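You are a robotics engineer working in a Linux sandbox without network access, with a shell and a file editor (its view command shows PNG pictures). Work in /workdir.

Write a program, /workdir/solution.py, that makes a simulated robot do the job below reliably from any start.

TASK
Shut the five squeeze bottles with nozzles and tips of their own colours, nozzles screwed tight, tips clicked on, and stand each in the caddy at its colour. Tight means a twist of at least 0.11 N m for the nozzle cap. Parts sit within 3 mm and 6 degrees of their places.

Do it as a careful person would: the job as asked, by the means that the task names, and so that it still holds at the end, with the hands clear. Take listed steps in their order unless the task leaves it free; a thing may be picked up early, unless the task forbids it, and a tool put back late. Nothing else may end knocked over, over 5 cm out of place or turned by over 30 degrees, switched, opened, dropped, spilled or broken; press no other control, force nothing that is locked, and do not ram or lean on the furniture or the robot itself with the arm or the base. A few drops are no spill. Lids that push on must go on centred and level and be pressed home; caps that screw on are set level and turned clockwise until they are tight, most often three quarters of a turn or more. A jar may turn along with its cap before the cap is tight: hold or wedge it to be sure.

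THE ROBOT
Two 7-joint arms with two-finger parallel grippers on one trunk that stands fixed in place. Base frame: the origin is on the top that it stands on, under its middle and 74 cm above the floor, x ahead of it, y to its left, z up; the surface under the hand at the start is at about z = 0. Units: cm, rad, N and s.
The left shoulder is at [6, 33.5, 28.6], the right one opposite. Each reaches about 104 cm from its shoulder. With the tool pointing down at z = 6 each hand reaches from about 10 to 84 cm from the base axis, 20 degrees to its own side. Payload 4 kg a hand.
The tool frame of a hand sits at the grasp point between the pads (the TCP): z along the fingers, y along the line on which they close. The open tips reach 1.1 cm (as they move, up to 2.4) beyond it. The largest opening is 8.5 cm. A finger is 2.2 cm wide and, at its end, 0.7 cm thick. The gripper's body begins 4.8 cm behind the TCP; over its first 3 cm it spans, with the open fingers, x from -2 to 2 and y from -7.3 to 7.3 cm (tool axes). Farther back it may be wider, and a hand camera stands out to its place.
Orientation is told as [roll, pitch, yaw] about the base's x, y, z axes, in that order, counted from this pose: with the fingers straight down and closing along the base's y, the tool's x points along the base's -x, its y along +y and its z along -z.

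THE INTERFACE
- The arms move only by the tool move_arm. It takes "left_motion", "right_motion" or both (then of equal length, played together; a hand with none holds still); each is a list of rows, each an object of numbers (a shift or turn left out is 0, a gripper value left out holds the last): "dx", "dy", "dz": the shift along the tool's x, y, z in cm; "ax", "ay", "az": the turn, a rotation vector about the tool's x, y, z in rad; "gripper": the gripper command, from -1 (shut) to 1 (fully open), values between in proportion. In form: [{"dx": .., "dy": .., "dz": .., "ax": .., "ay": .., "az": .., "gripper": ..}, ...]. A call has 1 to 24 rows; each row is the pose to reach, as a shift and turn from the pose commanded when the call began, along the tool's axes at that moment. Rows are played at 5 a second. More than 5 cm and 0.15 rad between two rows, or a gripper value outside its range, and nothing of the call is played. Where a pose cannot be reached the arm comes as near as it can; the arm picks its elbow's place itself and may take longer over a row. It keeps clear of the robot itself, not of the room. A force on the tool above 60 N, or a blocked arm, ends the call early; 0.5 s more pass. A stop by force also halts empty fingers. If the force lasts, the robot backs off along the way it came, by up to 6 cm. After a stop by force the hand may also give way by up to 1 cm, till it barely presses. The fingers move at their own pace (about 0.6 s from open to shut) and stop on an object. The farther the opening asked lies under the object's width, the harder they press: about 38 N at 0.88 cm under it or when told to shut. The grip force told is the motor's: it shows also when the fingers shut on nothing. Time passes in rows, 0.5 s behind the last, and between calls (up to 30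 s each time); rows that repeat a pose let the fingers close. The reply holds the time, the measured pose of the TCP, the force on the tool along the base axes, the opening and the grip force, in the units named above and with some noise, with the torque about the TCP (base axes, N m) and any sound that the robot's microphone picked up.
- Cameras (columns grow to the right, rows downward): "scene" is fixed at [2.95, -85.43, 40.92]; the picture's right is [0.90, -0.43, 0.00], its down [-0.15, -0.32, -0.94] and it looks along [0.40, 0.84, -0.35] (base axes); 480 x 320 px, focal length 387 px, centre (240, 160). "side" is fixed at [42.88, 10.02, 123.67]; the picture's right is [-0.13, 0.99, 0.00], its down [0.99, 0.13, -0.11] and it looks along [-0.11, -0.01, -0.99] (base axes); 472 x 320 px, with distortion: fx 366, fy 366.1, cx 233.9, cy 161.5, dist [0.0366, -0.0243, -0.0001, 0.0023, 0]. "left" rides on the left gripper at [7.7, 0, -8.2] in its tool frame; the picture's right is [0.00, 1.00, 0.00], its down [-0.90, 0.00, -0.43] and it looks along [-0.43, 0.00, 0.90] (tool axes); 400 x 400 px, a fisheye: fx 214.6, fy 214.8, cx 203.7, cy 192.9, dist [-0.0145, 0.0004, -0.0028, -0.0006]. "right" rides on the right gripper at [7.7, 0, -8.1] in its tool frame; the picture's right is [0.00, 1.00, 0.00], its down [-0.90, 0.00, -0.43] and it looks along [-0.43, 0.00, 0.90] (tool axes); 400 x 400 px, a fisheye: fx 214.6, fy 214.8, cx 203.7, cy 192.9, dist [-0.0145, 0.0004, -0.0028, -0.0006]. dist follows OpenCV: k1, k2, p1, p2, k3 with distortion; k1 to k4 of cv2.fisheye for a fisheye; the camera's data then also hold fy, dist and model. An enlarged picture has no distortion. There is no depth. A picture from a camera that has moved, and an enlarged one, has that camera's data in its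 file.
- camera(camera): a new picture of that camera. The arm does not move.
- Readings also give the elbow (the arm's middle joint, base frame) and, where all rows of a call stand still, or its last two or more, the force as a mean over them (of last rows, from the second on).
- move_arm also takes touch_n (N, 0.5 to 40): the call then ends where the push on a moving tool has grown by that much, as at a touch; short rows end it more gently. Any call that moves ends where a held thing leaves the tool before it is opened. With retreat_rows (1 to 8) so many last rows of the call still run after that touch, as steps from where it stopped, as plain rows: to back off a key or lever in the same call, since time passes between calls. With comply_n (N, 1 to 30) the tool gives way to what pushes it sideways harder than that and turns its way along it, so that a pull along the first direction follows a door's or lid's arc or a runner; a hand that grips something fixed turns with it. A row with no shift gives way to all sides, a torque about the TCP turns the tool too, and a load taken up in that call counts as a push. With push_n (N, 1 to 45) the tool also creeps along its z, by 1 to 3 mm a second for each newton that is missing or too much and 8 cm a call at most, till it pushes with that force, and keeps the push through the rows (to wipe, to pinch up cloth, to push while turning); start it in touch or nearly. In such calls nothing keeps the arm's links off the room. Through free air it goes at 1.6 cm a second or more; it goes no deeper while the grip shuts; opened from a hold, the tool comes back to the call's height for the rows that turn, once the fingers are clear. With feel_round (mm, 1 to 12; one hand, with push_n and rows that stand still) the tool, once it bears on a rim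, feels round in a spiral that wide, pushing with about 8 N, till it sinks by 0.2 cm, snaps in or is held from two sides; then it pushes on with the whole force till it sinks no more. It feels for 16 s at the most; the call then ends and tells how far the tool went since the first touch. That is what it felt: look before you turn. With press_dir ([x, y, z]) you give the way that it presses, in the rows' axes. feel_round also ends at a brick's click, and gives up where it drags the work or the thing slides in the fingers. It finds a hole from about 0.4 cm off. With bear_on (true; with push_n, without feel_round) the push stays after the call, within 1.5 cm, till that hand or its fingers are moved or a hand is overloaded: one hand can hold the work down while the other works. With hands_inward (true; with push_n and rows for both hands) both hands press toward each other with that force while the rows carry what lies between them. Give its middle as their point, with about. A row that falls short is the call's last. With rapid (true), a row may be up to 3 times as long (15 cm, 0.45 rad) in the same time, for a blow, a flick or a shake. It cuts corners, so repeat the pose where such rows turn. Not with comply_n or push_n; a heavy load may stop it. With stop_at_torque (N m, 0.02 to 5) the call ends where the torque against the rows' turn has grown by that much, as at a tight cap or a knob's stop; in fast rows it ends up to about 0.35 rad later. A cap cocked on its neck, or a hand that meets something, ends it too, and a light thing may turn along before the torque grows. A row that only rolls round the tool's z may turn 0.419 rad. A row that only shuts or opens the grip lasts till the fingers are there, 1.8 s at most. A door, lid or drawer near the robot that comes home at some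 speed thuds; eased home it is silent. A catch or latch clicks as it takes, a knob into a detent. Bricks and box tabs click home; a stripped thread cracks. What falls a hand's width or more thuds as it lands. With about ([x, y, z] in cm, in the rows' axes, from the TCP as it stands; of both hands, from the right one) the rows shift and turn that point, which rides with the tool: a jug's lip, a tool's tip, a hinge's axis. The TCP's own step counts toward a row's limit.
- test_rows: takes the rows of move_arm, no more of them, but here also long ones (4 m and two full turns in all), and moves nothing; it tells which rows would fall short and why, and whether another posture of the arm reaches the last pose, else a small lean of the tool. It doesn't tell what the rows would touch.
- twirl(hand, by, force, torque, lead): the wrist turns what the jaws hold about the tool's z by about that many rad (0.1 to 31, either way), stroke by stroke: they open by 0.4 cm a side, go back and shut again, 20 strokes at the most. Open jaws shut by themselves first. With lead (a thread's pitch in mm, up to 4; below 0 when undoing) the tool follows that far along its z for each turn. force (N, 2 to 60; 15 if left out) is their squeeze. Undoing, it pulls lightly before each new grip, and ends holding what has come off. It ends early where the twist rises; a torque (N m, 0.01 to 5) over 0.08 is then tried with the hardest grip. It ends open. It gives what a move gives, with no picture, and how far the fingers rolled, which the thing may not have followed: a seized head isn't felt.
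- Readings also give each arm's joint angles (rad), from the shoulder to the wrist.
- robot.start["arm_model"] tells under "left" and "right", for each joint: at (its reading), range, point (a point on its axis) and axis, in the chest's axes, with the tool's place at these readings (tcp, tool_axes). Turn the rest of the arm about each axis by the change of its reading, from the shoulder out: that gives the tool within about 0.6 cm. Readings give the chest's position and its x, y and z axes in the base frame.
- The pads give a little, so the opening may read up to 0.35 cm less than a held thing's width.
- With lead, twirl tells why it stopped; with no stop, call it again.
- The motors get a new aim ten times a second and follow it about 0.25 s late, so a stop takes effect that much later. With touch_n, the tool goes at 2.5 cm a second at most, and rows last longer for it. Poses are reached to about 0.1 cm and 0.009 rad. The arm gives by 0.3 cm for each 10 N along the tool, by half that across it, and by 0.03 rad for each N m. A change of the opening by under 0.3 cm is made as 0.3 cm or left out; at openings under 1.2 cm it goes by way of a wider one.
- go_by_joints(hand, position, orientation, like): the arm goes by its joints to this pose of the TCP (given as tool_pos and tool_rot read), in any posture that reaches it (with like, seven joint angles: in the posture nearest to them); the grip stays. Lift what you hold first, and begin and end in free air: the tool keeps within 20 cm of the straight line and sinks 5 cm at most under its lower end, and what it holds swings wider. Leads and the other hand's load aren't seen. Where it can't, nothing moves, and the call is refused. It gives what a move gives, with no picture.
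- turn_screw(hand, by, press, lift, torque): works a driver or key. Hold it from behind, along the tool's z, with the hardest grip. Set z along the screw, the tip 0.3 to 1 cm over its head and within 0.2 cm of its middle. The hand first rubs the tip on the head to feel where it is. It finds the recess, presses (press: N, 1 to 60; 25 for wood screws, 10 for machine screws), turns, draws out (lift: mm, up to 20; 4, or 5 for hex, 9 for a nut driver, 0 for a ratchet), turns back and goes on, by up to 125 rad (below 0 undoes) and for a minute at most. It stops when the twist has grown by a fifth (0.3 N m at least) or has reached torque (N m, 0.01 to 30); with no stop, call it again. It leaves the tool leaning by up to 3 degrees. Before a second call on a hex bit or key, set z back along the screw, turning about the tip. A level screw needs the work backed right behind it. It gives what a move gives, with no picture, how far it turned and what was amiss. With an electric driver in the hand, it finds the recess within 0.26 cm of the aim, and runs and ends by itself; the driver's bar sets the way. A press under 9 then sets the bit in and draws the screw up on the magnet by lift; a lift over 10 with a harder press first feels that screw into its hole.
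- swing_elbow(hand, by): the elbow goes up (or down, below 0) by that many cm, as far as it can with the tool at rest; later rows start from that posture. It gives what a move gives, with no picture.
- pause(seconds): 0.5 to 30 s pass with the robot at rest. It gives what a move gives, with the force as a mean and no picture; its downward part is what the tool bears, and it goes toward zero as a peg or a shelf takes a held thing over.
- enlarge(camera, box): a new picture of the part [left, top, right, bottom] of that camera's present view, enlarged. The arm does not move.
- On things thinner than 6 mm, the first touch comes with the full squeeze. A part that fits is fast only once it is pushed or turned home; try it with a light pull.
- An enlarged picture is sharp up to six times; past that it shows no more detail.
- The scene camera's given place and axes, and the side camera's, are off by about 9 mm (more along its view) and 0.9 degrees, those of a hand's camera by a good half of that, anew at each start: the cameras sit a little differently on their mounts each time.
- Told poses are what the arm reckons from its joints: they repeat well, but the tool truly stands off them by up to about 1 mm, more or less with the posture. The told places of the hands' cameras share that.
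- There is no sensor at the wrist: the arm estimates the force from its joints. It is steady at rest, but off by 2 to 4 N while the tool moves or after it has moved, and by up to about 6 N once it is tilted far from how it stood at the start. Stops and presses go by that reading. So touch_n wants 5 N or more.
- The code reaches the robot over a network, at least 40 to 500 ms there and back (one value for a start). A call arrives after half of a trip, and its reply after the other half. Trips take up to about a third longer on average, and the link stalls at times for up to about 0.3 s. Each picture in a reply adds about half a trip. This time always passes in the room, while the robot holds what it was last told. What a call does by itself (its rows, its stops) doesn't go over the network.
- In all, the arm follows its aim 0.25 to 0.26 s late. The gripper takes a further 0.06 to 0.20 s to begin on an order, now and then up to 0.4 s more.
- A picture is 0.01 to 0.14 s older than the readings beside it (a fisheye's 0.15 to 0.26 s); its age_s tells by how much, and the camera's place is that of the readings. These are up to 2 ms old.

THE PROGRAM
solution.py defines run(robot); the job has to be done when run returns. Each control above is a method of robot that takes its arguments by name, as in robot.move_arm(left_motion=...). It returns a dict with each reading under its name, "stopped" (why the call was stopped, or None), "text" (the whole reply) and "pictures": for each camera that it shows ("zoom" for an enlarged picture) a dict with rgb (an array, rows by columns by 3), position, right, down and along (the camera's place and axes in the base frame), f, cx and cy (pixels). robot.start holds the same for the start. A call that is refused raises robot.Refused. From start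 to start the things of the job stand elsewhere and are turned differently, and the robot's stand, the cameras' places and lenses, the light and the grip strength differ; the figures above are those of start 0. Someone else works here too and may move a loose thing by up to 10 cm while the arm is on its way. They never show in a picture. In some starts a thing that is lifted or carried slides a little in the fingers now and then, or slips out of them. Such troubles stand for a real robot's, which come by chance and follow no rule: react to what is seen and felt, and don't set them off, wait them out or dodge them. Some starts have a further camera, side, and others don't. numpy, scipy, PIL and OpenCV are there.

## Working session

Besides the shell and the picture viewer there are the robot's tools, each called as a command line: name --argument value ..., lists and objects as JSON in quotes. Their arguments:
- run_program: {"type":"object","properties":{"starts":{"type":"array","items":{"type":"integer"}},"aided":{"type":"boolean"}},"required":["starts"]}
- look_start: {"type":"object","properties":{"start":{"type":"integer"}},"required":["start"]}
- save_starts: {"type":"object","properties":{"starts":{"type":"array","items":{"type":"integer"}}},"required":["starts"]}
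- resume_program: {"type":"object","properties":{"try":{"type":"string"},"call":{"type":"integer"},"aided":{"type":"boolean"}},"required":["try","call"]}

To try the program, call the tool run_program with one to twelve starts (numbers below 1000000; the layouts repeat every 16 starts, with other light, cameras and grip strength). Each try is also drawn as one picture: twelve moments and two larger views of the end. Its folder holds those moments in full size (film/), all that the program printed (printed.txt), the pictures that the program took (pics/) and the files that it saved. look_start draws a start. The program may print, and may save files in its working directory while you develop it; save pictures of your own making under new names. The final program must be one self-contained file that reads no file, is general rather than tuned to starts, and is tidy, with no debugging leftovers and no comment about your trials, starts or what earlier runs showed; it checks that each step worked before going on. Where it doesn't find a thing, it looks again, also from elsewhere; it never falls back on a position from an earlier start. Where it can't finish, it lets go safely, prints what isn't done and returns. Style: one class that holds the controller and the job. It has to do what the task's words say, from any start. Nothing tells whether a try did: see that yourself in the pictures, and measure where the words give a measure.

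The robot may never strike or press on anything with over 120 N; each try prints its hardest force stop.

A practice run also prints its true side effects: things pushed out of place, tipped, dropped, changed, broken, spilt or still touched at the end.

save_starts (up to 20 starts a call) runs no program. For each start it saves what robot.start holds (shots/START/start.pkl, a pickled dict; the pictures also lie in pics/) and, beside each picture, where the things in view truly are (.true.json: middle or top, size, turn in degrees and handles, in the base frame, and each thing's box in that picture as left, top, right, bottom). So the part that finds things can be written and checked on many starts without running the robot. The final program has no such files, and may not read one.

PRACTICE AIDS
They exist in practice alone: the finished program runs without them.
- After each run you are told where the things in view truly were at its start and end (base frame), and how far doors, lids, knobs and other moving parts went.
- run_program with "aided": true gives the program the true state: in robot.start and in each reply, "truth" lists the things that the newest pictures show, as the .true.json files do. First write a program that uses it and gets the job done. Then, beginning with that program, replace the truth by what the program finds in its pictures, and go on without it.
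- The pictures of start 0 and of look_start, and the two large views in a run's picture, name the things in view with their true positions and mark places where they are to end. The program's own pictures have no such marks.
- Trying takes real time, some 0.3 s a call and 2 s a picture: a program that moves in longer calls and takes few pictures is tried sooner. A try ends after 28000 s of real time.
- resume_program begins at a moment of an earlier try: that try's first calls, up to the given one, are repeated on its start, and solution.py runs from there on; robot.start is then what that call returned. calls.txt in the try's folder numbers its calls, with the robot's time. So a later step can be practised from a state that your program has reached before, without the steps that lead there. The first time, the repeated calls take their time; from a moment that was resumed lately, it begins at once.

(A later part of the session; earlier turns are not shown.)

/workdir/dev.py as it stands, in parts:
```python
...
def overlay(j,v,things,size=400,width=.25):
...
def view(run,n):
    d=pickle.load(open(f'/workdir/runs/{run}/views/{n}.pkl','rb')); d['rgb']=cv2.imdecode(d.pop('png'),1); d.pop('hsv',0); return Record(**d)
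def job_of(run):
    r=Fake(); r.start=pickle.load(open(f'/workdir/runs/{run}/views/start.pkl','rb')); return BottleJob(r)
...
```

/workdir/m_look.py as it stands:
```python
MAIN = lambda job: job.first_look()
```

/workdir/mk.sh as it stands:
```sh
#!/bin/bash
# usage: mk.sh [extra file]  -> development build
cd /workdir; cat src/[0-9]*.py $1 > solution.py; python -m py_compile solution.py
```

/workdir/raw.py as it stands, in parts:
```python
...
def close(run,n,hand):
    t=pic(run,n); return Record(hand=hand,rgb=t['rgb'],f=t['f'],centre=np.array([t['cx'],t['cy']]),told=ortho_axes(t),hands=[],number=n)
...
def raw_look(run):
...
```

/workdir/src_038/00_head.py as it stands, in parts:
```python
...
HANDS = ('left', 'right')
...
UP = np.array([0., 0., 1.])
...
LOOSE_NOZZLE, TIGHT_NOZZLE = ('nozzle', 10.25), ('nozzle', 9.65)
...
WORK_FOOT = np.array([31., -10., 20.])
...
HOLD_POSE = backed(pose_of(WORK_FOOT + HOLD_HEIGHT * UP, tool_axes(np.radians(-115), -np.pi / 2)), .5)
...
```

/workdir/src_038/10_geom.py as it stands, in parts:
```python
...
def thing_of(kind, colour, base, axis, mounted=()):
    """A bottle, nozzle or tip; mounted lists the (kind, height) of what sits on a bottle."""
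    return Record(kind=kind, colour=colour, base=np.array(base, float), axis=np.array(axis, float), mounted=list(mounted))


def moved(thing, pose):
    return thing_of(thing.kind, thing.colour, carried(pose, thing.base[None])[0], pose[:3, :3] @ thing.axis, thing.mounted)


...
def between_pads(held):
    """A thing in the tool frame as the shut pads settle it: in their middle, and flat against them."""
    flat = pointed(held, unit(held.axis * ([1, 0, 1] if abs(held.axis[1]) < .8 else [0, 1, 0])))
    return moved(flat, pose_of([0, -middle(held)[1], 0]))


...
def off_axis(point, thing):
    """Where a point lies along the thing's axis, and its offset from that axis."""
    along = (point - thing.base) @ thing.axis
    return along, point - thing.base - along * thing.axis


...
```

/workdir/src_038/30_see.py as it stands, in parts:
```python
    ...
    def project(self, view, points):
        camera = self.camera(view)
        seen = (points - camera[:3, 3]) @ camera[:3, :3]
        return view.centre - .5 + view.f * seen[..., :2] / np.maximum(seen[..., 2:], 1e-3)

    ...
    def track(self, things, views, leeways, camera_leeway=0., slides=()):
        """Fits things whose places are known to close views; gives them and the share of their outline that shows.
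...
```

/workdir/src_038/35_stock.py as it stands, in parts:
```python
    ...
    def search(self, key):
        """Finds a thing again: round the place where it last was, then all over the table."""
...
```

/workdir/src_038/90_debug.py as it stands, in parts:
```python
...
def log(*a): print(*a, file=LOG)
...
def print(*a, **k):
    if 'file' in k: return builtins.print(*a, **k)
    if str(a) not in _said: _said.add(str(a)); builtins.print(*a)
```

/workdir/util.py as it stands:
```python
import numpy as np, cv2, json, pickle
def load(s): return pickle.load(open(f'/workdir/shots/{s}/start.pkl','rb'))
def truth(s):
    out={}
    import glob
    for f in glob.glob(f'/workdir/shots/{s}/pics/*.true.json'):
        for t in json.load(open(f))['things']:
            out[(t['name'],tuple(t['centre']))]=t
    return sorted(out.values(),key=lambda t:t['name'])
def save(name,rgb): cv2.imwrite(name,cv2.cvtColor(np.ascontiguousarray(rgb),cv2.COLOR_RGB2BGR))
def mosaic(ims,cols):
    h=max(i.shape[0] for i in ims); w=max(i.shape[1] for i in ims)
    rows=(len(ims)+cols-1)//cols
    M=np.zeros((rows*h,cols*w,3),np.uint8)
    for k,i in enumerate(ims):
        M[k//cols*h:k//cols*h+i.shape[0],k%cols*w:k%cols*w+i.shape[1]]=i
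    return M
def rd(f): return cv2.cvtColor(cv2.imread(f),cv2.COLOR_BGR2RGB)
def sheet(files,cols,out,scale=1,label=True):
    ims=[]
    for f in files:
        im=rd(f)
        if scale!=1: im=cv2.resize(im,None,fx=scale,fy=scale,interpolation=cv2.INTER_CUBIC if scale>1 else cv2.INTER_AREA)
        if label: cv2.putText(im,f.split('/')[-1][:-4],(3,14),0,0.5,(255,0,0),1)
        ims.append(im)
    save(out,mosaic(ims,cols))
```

View /workdir/v/a.png

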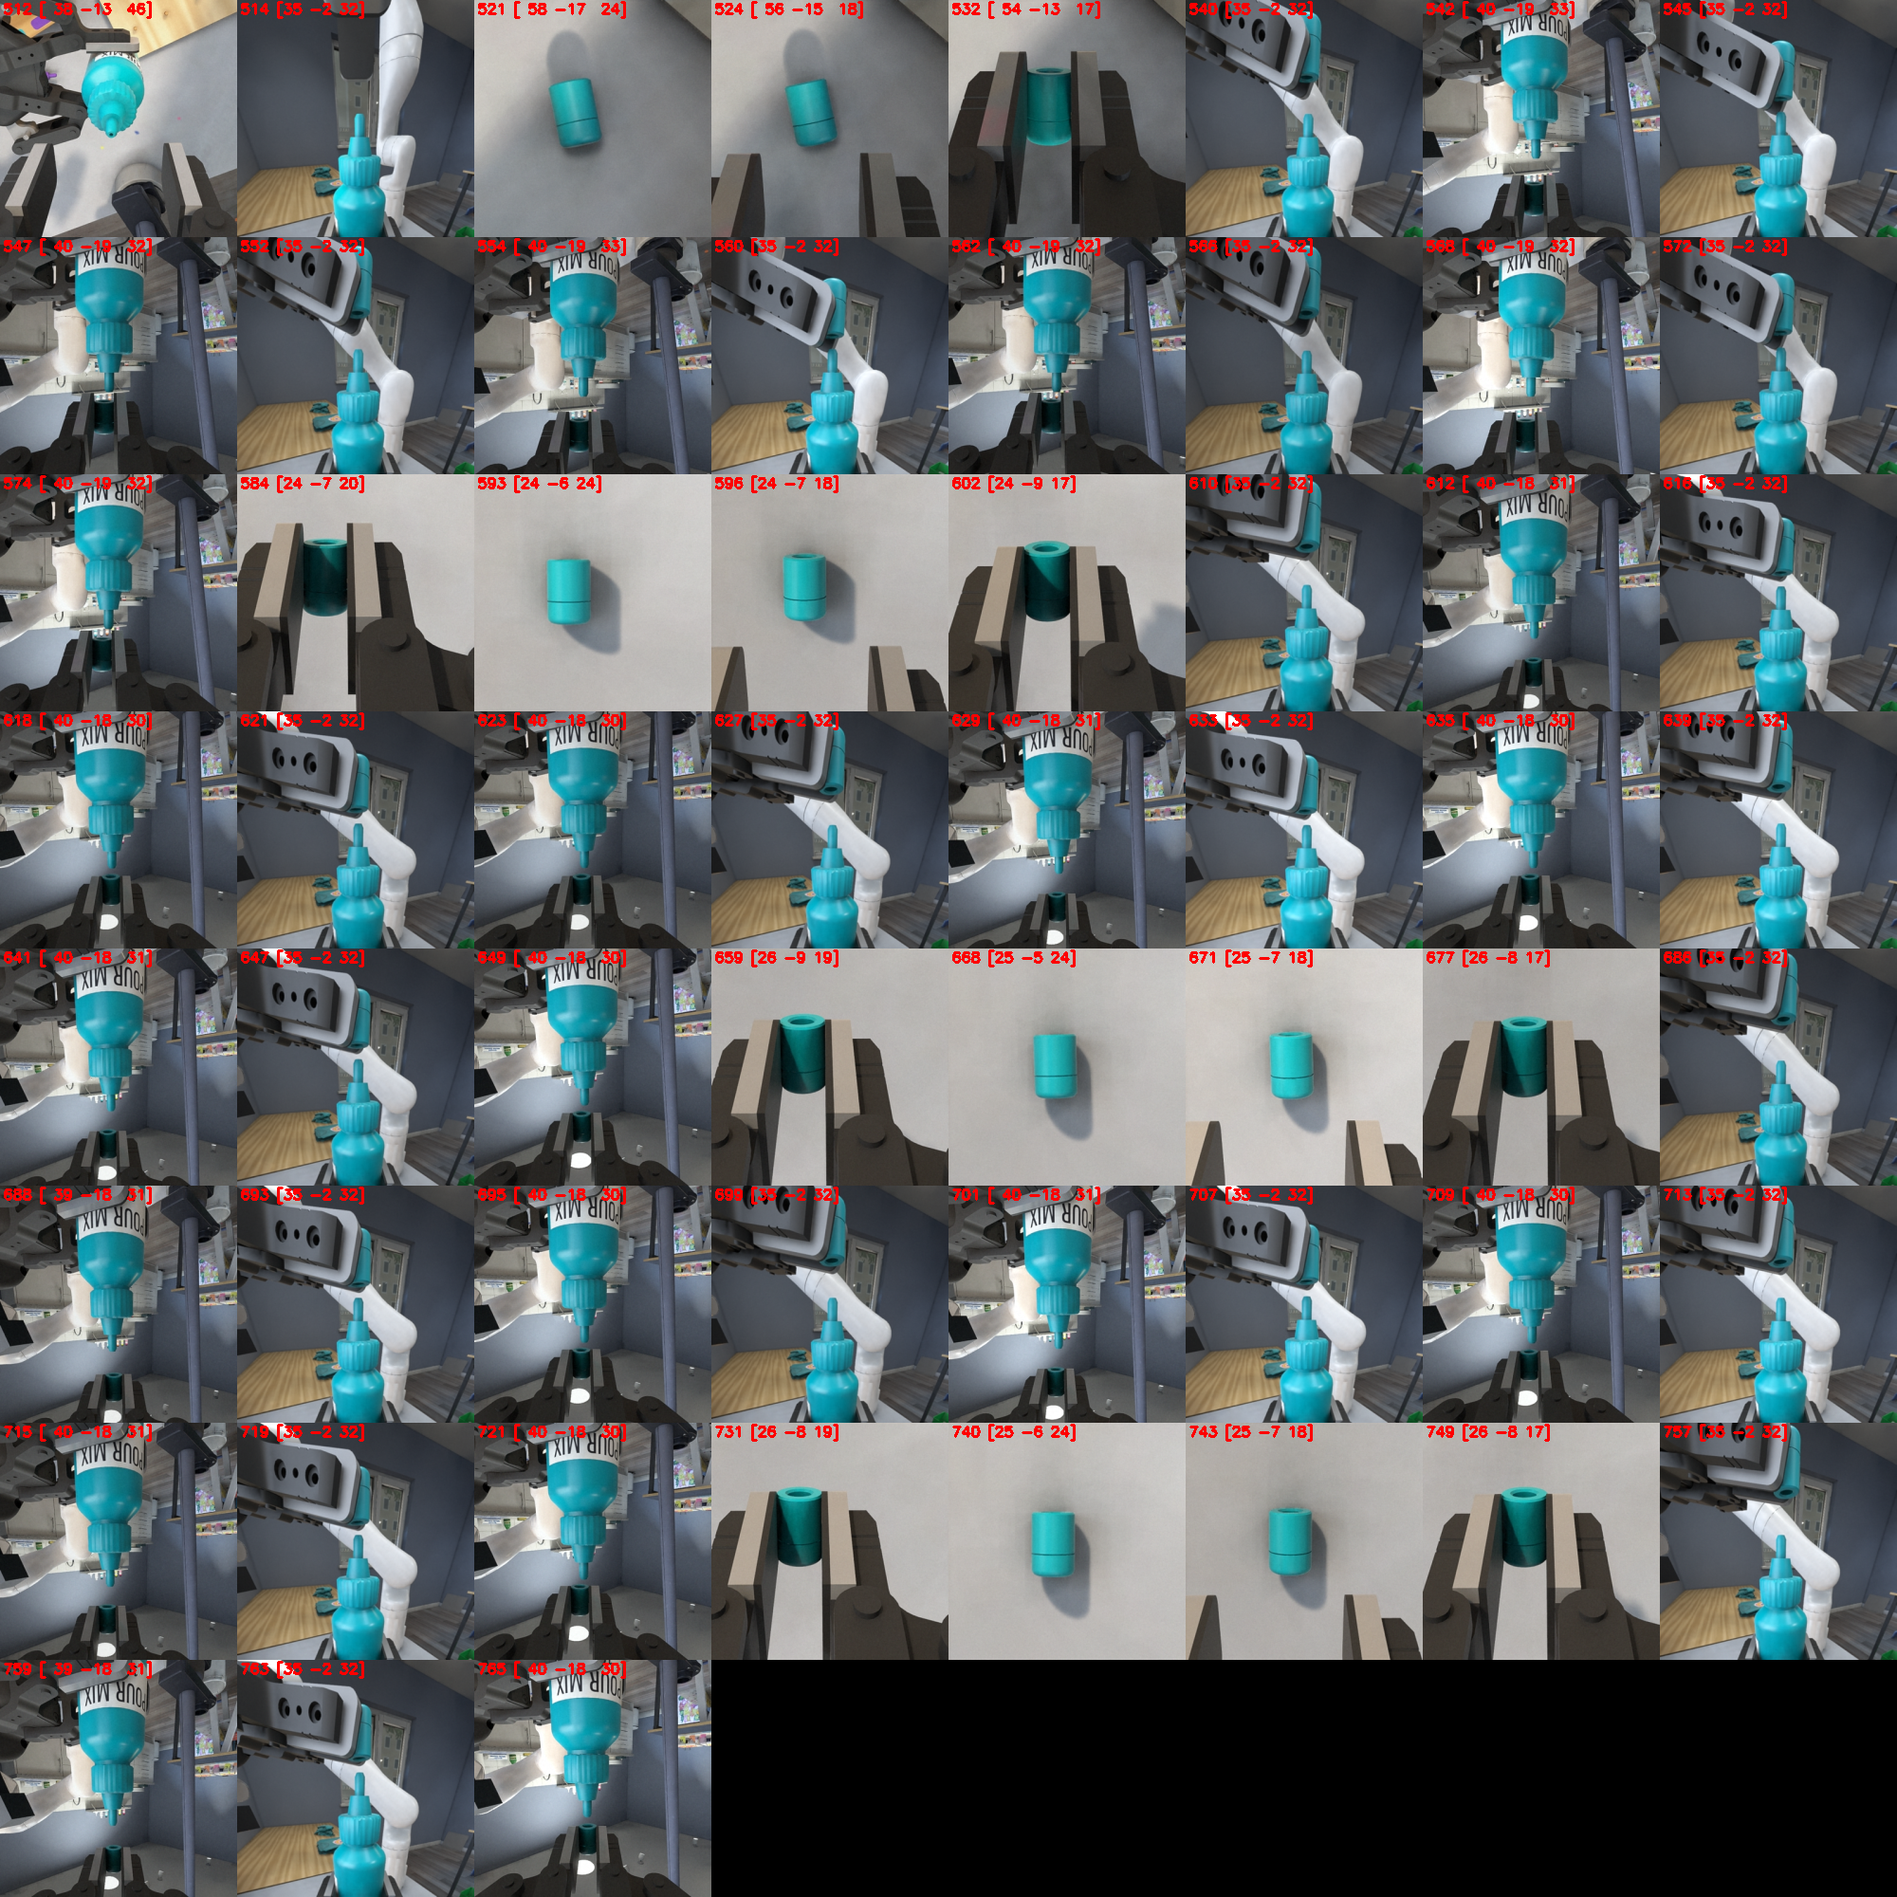

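```bash
cd /workdir; python - <<'EOF'
L=[l.split() for l in open('runs/038_start2000/calls.txt')]
def show(a,b): print(' '.join(f"{l[0]}:{l[3][0]}{float(l[1])-float(p[1]):.1f}" for p,l in zip(L[a-1:b],L[a:b])))
show(485,545); print(); show(570,615); print(); show(640,680); print(); show(695,720)
EOF
grep -h -A1 -E ' mount ' runs/037_start14/log.txt | head -4; python - <<'EOF'
import glob,re
for f in sorted(glob.glob('/workdir/runs/03[37]_*/log.txt')):
    out=[];on=False
    for l in open(f):
        if re.search(r"#\d+ mount \[tip",l): on=True; out.append('|')
        elif re.search(r"#\d+ (set_aside|recover|screw_on|mount)",l): on=False
        elif on and re.search(r'#\d+  feel ->',l): out.append(l.split()[-1])
    print(f.split('/')[-2],' '.join(out))
EOF
```

```text
486:m1.0 487:m1.3 488:p1.2 489:e0.3 490:p1.5 491:e0.2 492:m3.0 493:p1.3 494:e0.2 495:p1.3 496:e0.3 497:m5.5 498:m1.0 499:p1.2 500:e0.2 501:p1.4 502:e0.2 503:m2.9 504:m1.0 505:m0.9 506:m1.0 507:p1.2 508:e0.3 509:p1.4 510:e0.2 511:m5.4 512:m1.0 513:p1.2 514:e0.3 515:p1.3 516:e0.3 517:m2.9 518:m1.0 519:p1.2 520:e0.3 521:p1.3 522:e0.2 523:m5.6 524:m1.0 525:g3.4 526:m1.1 527:g3.4 528:g3.4 529:m0.9 530:p1.3 531:e0.3 532:m1.2 533:m3.0 534:m2.3 535:m1.6 536:m1.5 537:m1.3 538:m1.3 539:p1.3 540:e0.2 541:m1.6 542:p1.2 543:e0.2 544:m1.4 545:m3.6

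571:m0.9 572:p1.2 573:e0.3 574:p1.4 575:e0.2 576:m3.1 577:m1.0 578:p1.2 579:e0.3 580:p1.3 581:e0.3 582:m5.5 583:m0.9 584:p1.2 585:e0.3 586:p1.3 587:e0.3 588:m3.0 589:m1.0 590:m0.9 591:m0.9 592:p1.3 593:e0.3 594:p1.3 595:e0.3 596:m5.0 597:m0.9 598:g3.5 599:m0.9 600:g3.5 601:g3.3 602:m0.9 603:p1.2 604:e0.3 605:m1.2 606:m2.9 607:m2.3 608:m1.8 609:m1.7 610:m1.3 611:m1.2 612:p1.3 613:e0.2 614:m1.5 615:p1.3

641:m1.0 642:p1.2 643:e0.3 644:p1.3 645:e0.3 646:m3.2 647:m0.9 648:m1.0 649:m0.9 650:p1.3 651:e0.3 652:p1.3 653:e0.2 654:m5.4 655:m0.9 656:p1.3 657:e0.2 658:p1.5 659:e0.2 660:m3.3 661:m0.9 662:p1.2 663:e0.2 664:p1.4 665:e0.3 666:m5.5 667:m0.9 668:g3.4 669:m0.9 670:g3.5 671:g3.3 672:m1.0 673:p1.2 674:e0.2 675:m1.2 676:m3.0 677:m2.3 678:m1.4 679:m1.5 680:m1.4

696:g3.2 697:m0.9 698:m1.5 699:p1.2 700:e0.2 701:p1.4 702:e0.2 703:m3.7 704:m0.9 705:p1.2 706:e0.3 707:p1.3 708:e0.2 709:m6.9 710:m1.5 711:m1.3 712:g3.7 713:m0.9 714:m1.4 715:m1.1 716:p1.3 717:e0.2 718:p1.4 719:e0.3 720:p3.7
196s #145  mount [nozzle, 10.25], teal
196s #145   choose_grasp -> {hand=right pose=<[28.39  1.78  3.45] x[-0.58 -0.82  0.  ] z[ 0.  0. -1.]> width=2.80 cost=2.07 opening=4.40}
--
366s #241  mount [tip, 12.55], teal
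033_start0 
033_start1 
033_start10 
033_start11 
033_start13 
033_start2 
033_start3 
033_start4 
033_start5 
033_start7 
033_start8 
033_start9 
037_start14 
037_start15 
037_start16 
037_start17 
037_start19 
037_start22 
037_start25 
037_start28 
037_start30 
037_start31 
037_start41 
037_start44 
```

```bash
cd /workdir; cat > t57.py <<'EOF'
from raw import *
run='038_start2000'
j,V=raw_look(run)
print({h:(j.lens_error[h][:3,3],Rotation.from_matrix(j.lens_error[h][:3,:3]).as_rotvec()*57) for h in HANDS})
ims=[]
for n in (545,560,572,621,633,647,693,707,719,763):
    L,R=close(run,n,'left'),close(run,n+2,'right')
    tl,tr=[v.told@np.linalg.inv(j.lens_mount[v.hand]) for v in (L,R)]
    L.hands=R.hands=[(tl,3.9),(tr,1.15)]
    bottle=moved(thing_of('bottle','teal',WORK_FOOT,UP,[TIGHT_NOZZLE]),tl@np.linalg.inv(HOLD_POSE))
    (bottle,),s=j.track([bottle],[L,R],[(.1,.4,.04)],.12)
    part=thing_of('tip','teal',bottle.base+14.2*bottle.axis,bottle.axis)
    inh=moved(part,np.linalg.inv(tr)); part=moved(between_pads(inh),tr)
    (b,p),s=j.track([bottle,part],[L,R],[(.04,.2,.015),(.2,.2,.03)],.12)
    al,asd=off_axis(p.base,b)
    print(n,'share %.2f'%s,'along %.2f'%al,'aside in right tool',tr[:3,:3].T@asd,'tip in tool',moved(p,np.linalg.inv(tr)).base,moved(p,np.linalg.inv(tr)).axis,'b',b.base,b.axis)
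    if n in (545,621,707,763):
        for v in (L,R):
            im=overlay(j,v,[b,p],1200); c=(j.project(v,p.base)*3).astype(int); ims.append(im[max(0,c[1]-250):c[1]+250,max(0,c[0]-250):c[0]+250])
save('v/a.png',mosaic(ims,4))
EOF
export OMP_NUM_THREADS=1 OPENBLAS_NUM_THREADS=1; python t57.py; grep -h -A25 -E ' mount \[tip' runs/037_start14/log.txt | grep -E 'feel|fit' | head -8 | cut -c1-200
```

```text
{'left': (array([-0.43,  0.24,  0.22]), array([-0.23,  0.71, -0.05])), 'right': (array([ 0.54,  0.07, -0.06]), array([-0.3 , -0.28,  0.18]))}
545 share 0.77 along 14.17 aside in right tool [-0.02 -0.08  0.05] tip in tool [0.27 0.23 2.39] [-0.89 -0.   -0.45] b [31.01 -9.88 19.9 ] [ 0.01 -0.    1.  ]
560 share 0.76 along 14.18 aside in right tool [-0.02 -0.    0.03] tip in tool [0.27 0.32 2.37] [-0.9  -0.   -0.44] b [31.05 -9.81 19.69] [ 0.01 -0.    1.  ]
572 share 0.75 along 14.21 aside in right tool [-0.02 -0.16  0.04] tip in tool [0.29 0.24 2.38] [-0.9  -0.   -0.44] b [31.05 -9.8  19.47] [ 0.01 -0.    1.  ]
621 share 0.77 along 14.18 aside in right tool [ 0.02  0.01 -0.06] tip in tool [0.86 0.19 2.38] [-0.97  0.   -0.25] b [ 31.04 -10.01  19.93] [0.01 0.   1.  ]
633 share 0.77 along 14.19 aside in right tool [ 0.01 -0.02 -0.04] tip in tool [0.84 0.19 2.4 ] [-0.97  0.   -0.26] b [31.02 -9.96 19.72] [0.01 0.   1.  ]
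647 share 0.77 along 14.19 aside in right tool [-0.   -0.03  0.01] tip in tool [0.82 0.17 2.43] [-0.97  0.   -0.26] b [31.02 -9.9  19.47] [ 0.01 -0.    1.  ]
693 share 0.79 along 14.18 aside in right tool [-0.01 -0.03  0.04] tip in tool [0.86 0.2  2.31] [-0.96 -0.   -0.26] b [31.07 -9.85 19.87] [ 0.   -0.01  1.  ]
707 share 0.78 along 14.23 aside in right tool [-0.    0.    0.02] tip in tool [0.87 0.21 2.3 ] [-0.96 -0.   -0.27] b [31.1  -9.81 19.63] [ 0.01 -0.01  1.  ]
719 share 0.78 along 14.12 aside in right tool [-0.   -0.04  0.01] tip in tool [0.87 0.22 2.28] [-0.96 -0.   -0.27] b [31.11 -9.82 19.38] [ 0.01 -0.    1.  ]
763 share 0.77 along 14.25 aside in right tool [ 0.01  0.21 -0.05] tip in tool [0.92 0.2  2.34] [-0.97  0.   -0.24] b [31.08 -9.99 19.9 ] [ 0.01 -0.    1.  ]
381s #253   feel -> 0.04
      fit v45 share 0.67 t moved [0.02 0.02 0.02] 1.5deg
      fit v47 share 0.74 b moved [ 0.01 -0.   -0.15] 0.2deg t moved [0.03 0.03 0.08] 0.3deg
407s #270   fit_to_both -> [b:teal [30.97 -9.85 20.05] [ 0.01 -0.01  1.  ] [9.65] err [0.   0.09 0.15] tilt 0, t:teal [ 30.96 -10.03  35.35] [-0.   -0.02  1.  ]  err [ 0.06  0.05 -0.  ] tilt 1]
      fit v49 share 0.76 b moved [ 0.01 -0.   -0.02] 0.0deg t moved [-0.01 -0.02  0.02] 0.3deg
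412s #276   fit_to_both -> [b:teal [30.97 -9.85 20.03] [ 0.01 -0.01  1.  ] [9.65] err [0.01 0.09 0.13] tilt 0, t:teal [ 31.04 -10.    34.29] [ 0.   -0.01  1.  ]  err [0.04 0.08 0.04] tilt 0]
412s #276   feel -> 0.06
      fit v51 share 0.80 b moved [ 0.01 -0.02  0.04] 0.2deg
```

View /workdir/v/a.png

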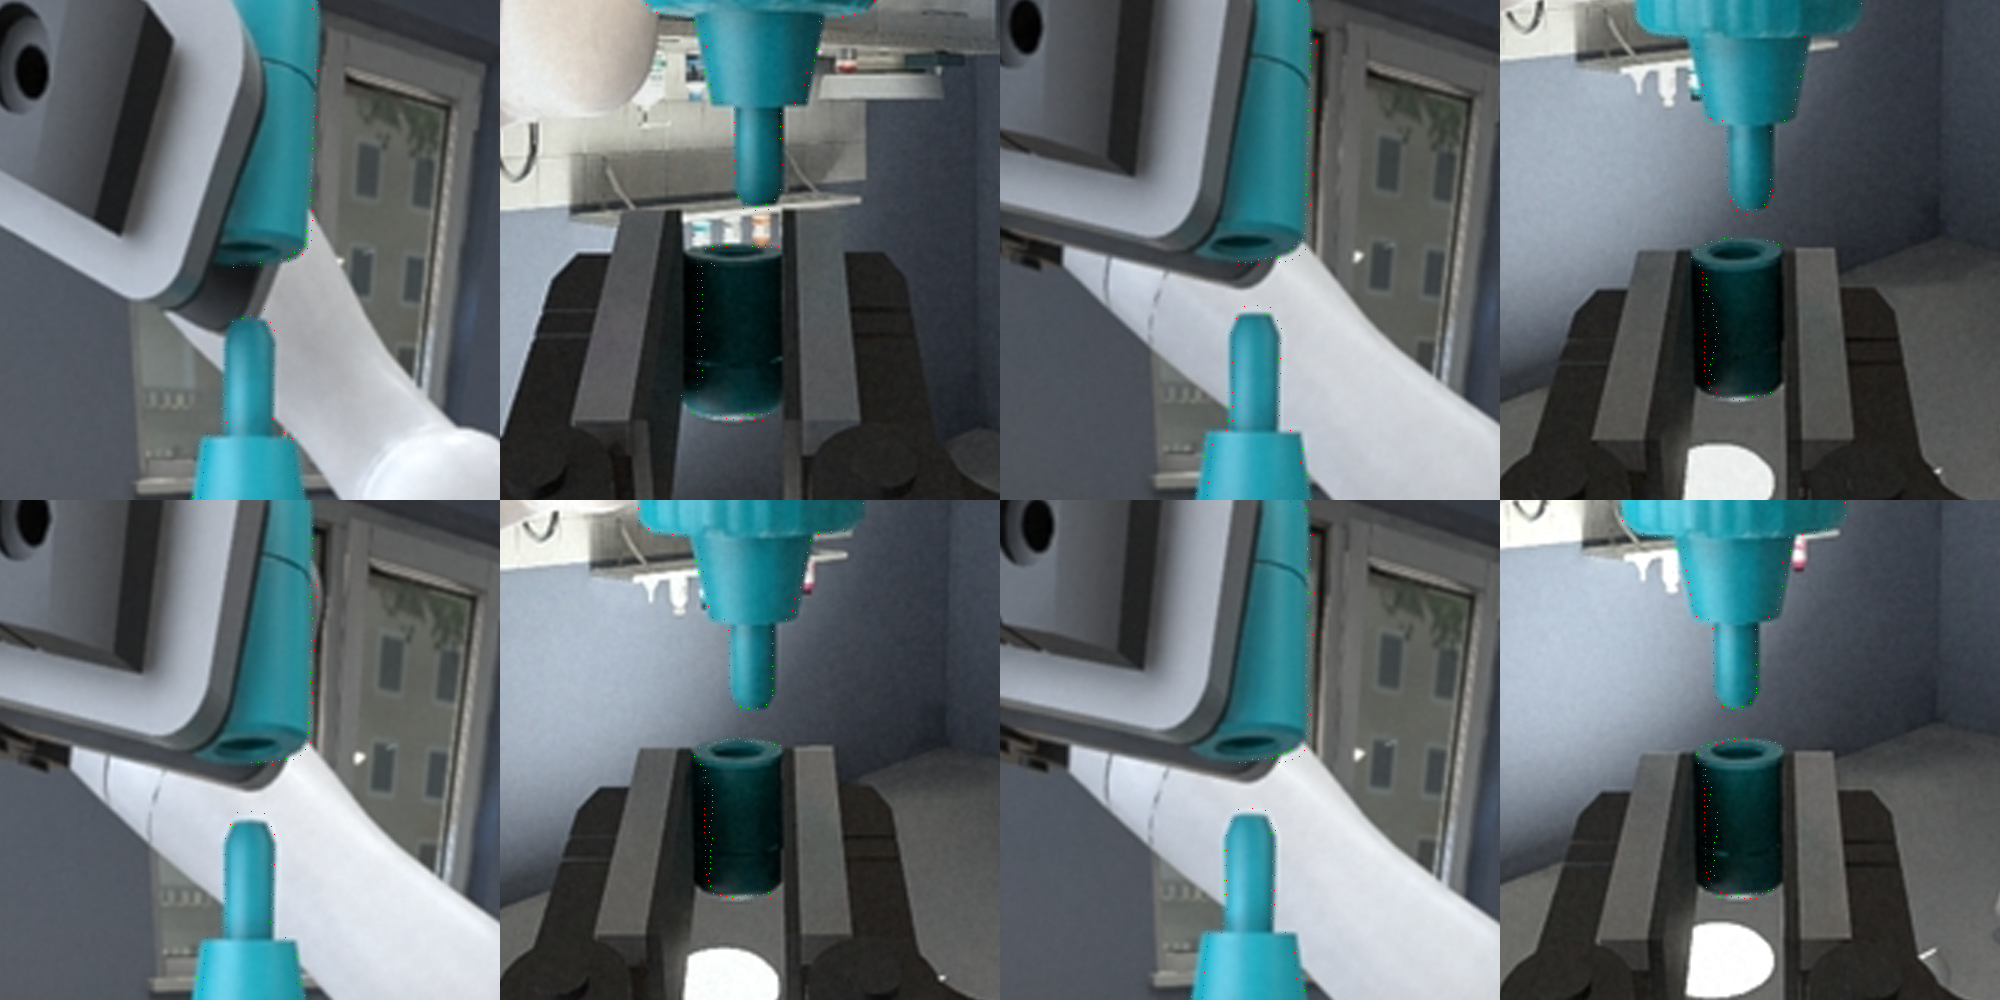

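```bash
cd /workdir; cat > t58.py <<'EOF'
from dev import *
import os
out=[]
for d in sorted(glob.glob('/workdir/runs/037_*'))[int(sys.argv[1])::2]:
    run=os.path.basename(d); j=job_of(run); n=15; row=[]
    while os.path.exists(f'{d}/views/{n+1}.pkl'):
        L=view(run,n)
        if L.hand=='left' and L.held['left'] and L.held['right'] and L.held['right'].kind!='bottle' and len(L.rgb)<800:
            R=view(run,n+1)
            if R.hand=='right' and len(R.rgb)<800:
                j.lens_error=L.lens; tr=R.hands[1][0]
                (b,p),s=j.track([L.held['left'],L.held['right']],[L,R],[(.04,.2,.015),(.2,.2,.03)],.12)
                h=moved(p,np.linalg.inv(tr)); row.append((p.kind,h.base[1],h.axis[1])); n+=1
        n+=1
    for kind in ('tip','nozzle'):
        a=np.array([r[1:] for r in row if r[0]==kind]); print(run,kind,len(a),'y',a[:,0],'max tilt %.3f'%np.abs(a[:,1]).max(),flush=True)
EOF
export OMP_NUM_THREADS=1 OPENBLAS_NUM_THREADS=1; python t58.py 0 > o1 & python t58.py 1 > o2; wait; cat o1 o2
```

```text
037_start14 tip 10 y [ 0.04  0.03  0.06  0.06  0.06  0.12  0.03  0.04  0.03 -0.01] max tilt 0.011
037_start14 nozzle 11 y [0.05 0.08 0.03 0.05 0.02 0.04 0.03 0.09 0.07 0.01 0.06] max tilt 0.020
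037_start16 tip 10 y [-0.01 -0.01  0.03  0.03  0.03 -0.    0.01 -0.   -0.03 -0.06] max tilt 0.009
037_start16 nozzle 11 y [-0.08 -0.07 -0.04 -0.08  0.07  0.06  0.02  0.05  0.01  0.05  0.05] max tilt 0.028
037_start19 tip 10 y [ 0.03  0.   -0.    0.    0.07  0.05  0.04  0.08  0.08  0.06] max tilt 0.006
037_start19 nozzle 11 y [0.08 0.12 0.05 0.08 0.06 0.07 0.07 0.1  0.08 0.08 0.07] max tilt 0.008
037_start25 tip 14 y [ 0.    0.   -0.05 -0.02 -0.03 -0.01 -0.01 -0.01 -0.03  0.02  0.02  0.03 -0.09 -0.08] max tilt 0.007
037_start25 nozzle 10 y [-0.07 -0.08 -0.1  -0.07 -0.07 -0.03 -0.05 -0.06 -0.07 -0.04] max tilt 0.008
037_start30 tip 10 y [ 0.03  0.04 -0.05 -0.08 -0.07 -0.14  0.06  0.05  0.07  0.05] max tilt 0.011
037_start30 nozzle 10 y [-0.07 -0.11 -0.09 -0.09  0.03  0.05 -0.08 -0.09  0.09  0.08] max tilt 0.008
037_start41 tip 10 y [-0.08 -0.09  0.03  0.03 -0.    0.01 -0.02 -0.02 -0.05 -0.08] max tilt 0.017
037_start41 nozzle 36 y [-0.05 -0.08 -0.04 -0.02  0.07  0.05 -0.06 -0.09 -0.08 -0.09 -0.07 -0.09 -0.08 -0.08 -0.08 -0.07 -0.08 -0.08 -0.06 -0.06 -0.06 -0.1  -0.05 -0.07 -0.08 -0.09 -0.07 -0.1  -0.07 -0.05  0.08  0.06 -0.04 -0.06 -0.07 -0.09] max tilt 0.014
037_start15 tip 13 y [ 0.02  0.03 -0.02 -0.03  0.07  0.08  0.09  0.09  0.08  0.01  0.03  0.05  0.08] max tilt 0.028
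037_start15 nozzle 10 y [-0.04 -0.02  0.07  0.04 -0.03 -0.01  0.08  0.05 -0.01 -0.01] max tilt 0.014
037_start17 tip 10 y [ 0.09  0.1  -0.07 -0.03  0.07  0.07  0.09  0.09  0.03  0.04] max tilt 0.009
037_start17 nozzle 10 y [ 0.09  0.09  0.06  0.07 -0.02 -0.03  0.07  0.07  0.09  0.11] max tilt 0.008
037_start22 tip 10 y [-0.05 -0.06  0.04  0.03  0.03  0.04  0.02  0.03 -0.04 -0.06] max tilt 0.008
037_start22 nozzle 10 y [ 0.05  0.05  0.06  0.06  0.05  0.05 -0.02 -0.05  0.05  0.02] max tilt 0.020
037_start28 tip 10 y [-0.03  0.02  0.   -0.   -0.04 -0.09 -0.05 -0.04 -0.03 -0.01] max tilt 0.029
037_start28 nozzle 10 y [ 0.05  0.07  0.04  0.05  0.01  0.03  0.    0.   -0.1  -0.1 ] max tilt 0.026
037_start31 tip 10 y [ 0.02  0.01 -0.09 -0.09  0.02  0.01  0.04  0.06  0.03  0.02] max tilt 0.008
037_start31 nozzle 10 y [-0.08 -0.03  0.08  0.09 -0.06 -0.05  0.04  0.03  0.03  0.06] max tilt 0.015
037_start44 tip 10 y [-0.04 -0.06 -0.03  0.   -0.09 -0.07 -0.03 -0.03  0.01 -0.01] max tilt 0.020
037_start44 nozzle 10 y [ 0.01  0.01  0.01  0.01  0.    0.02  0.01 -0.01 -0.06 -0.07] max tilt 0.022
```

```bash
cd /workdir; ./mk.sh m_look.py
```

```text
(no output)
```

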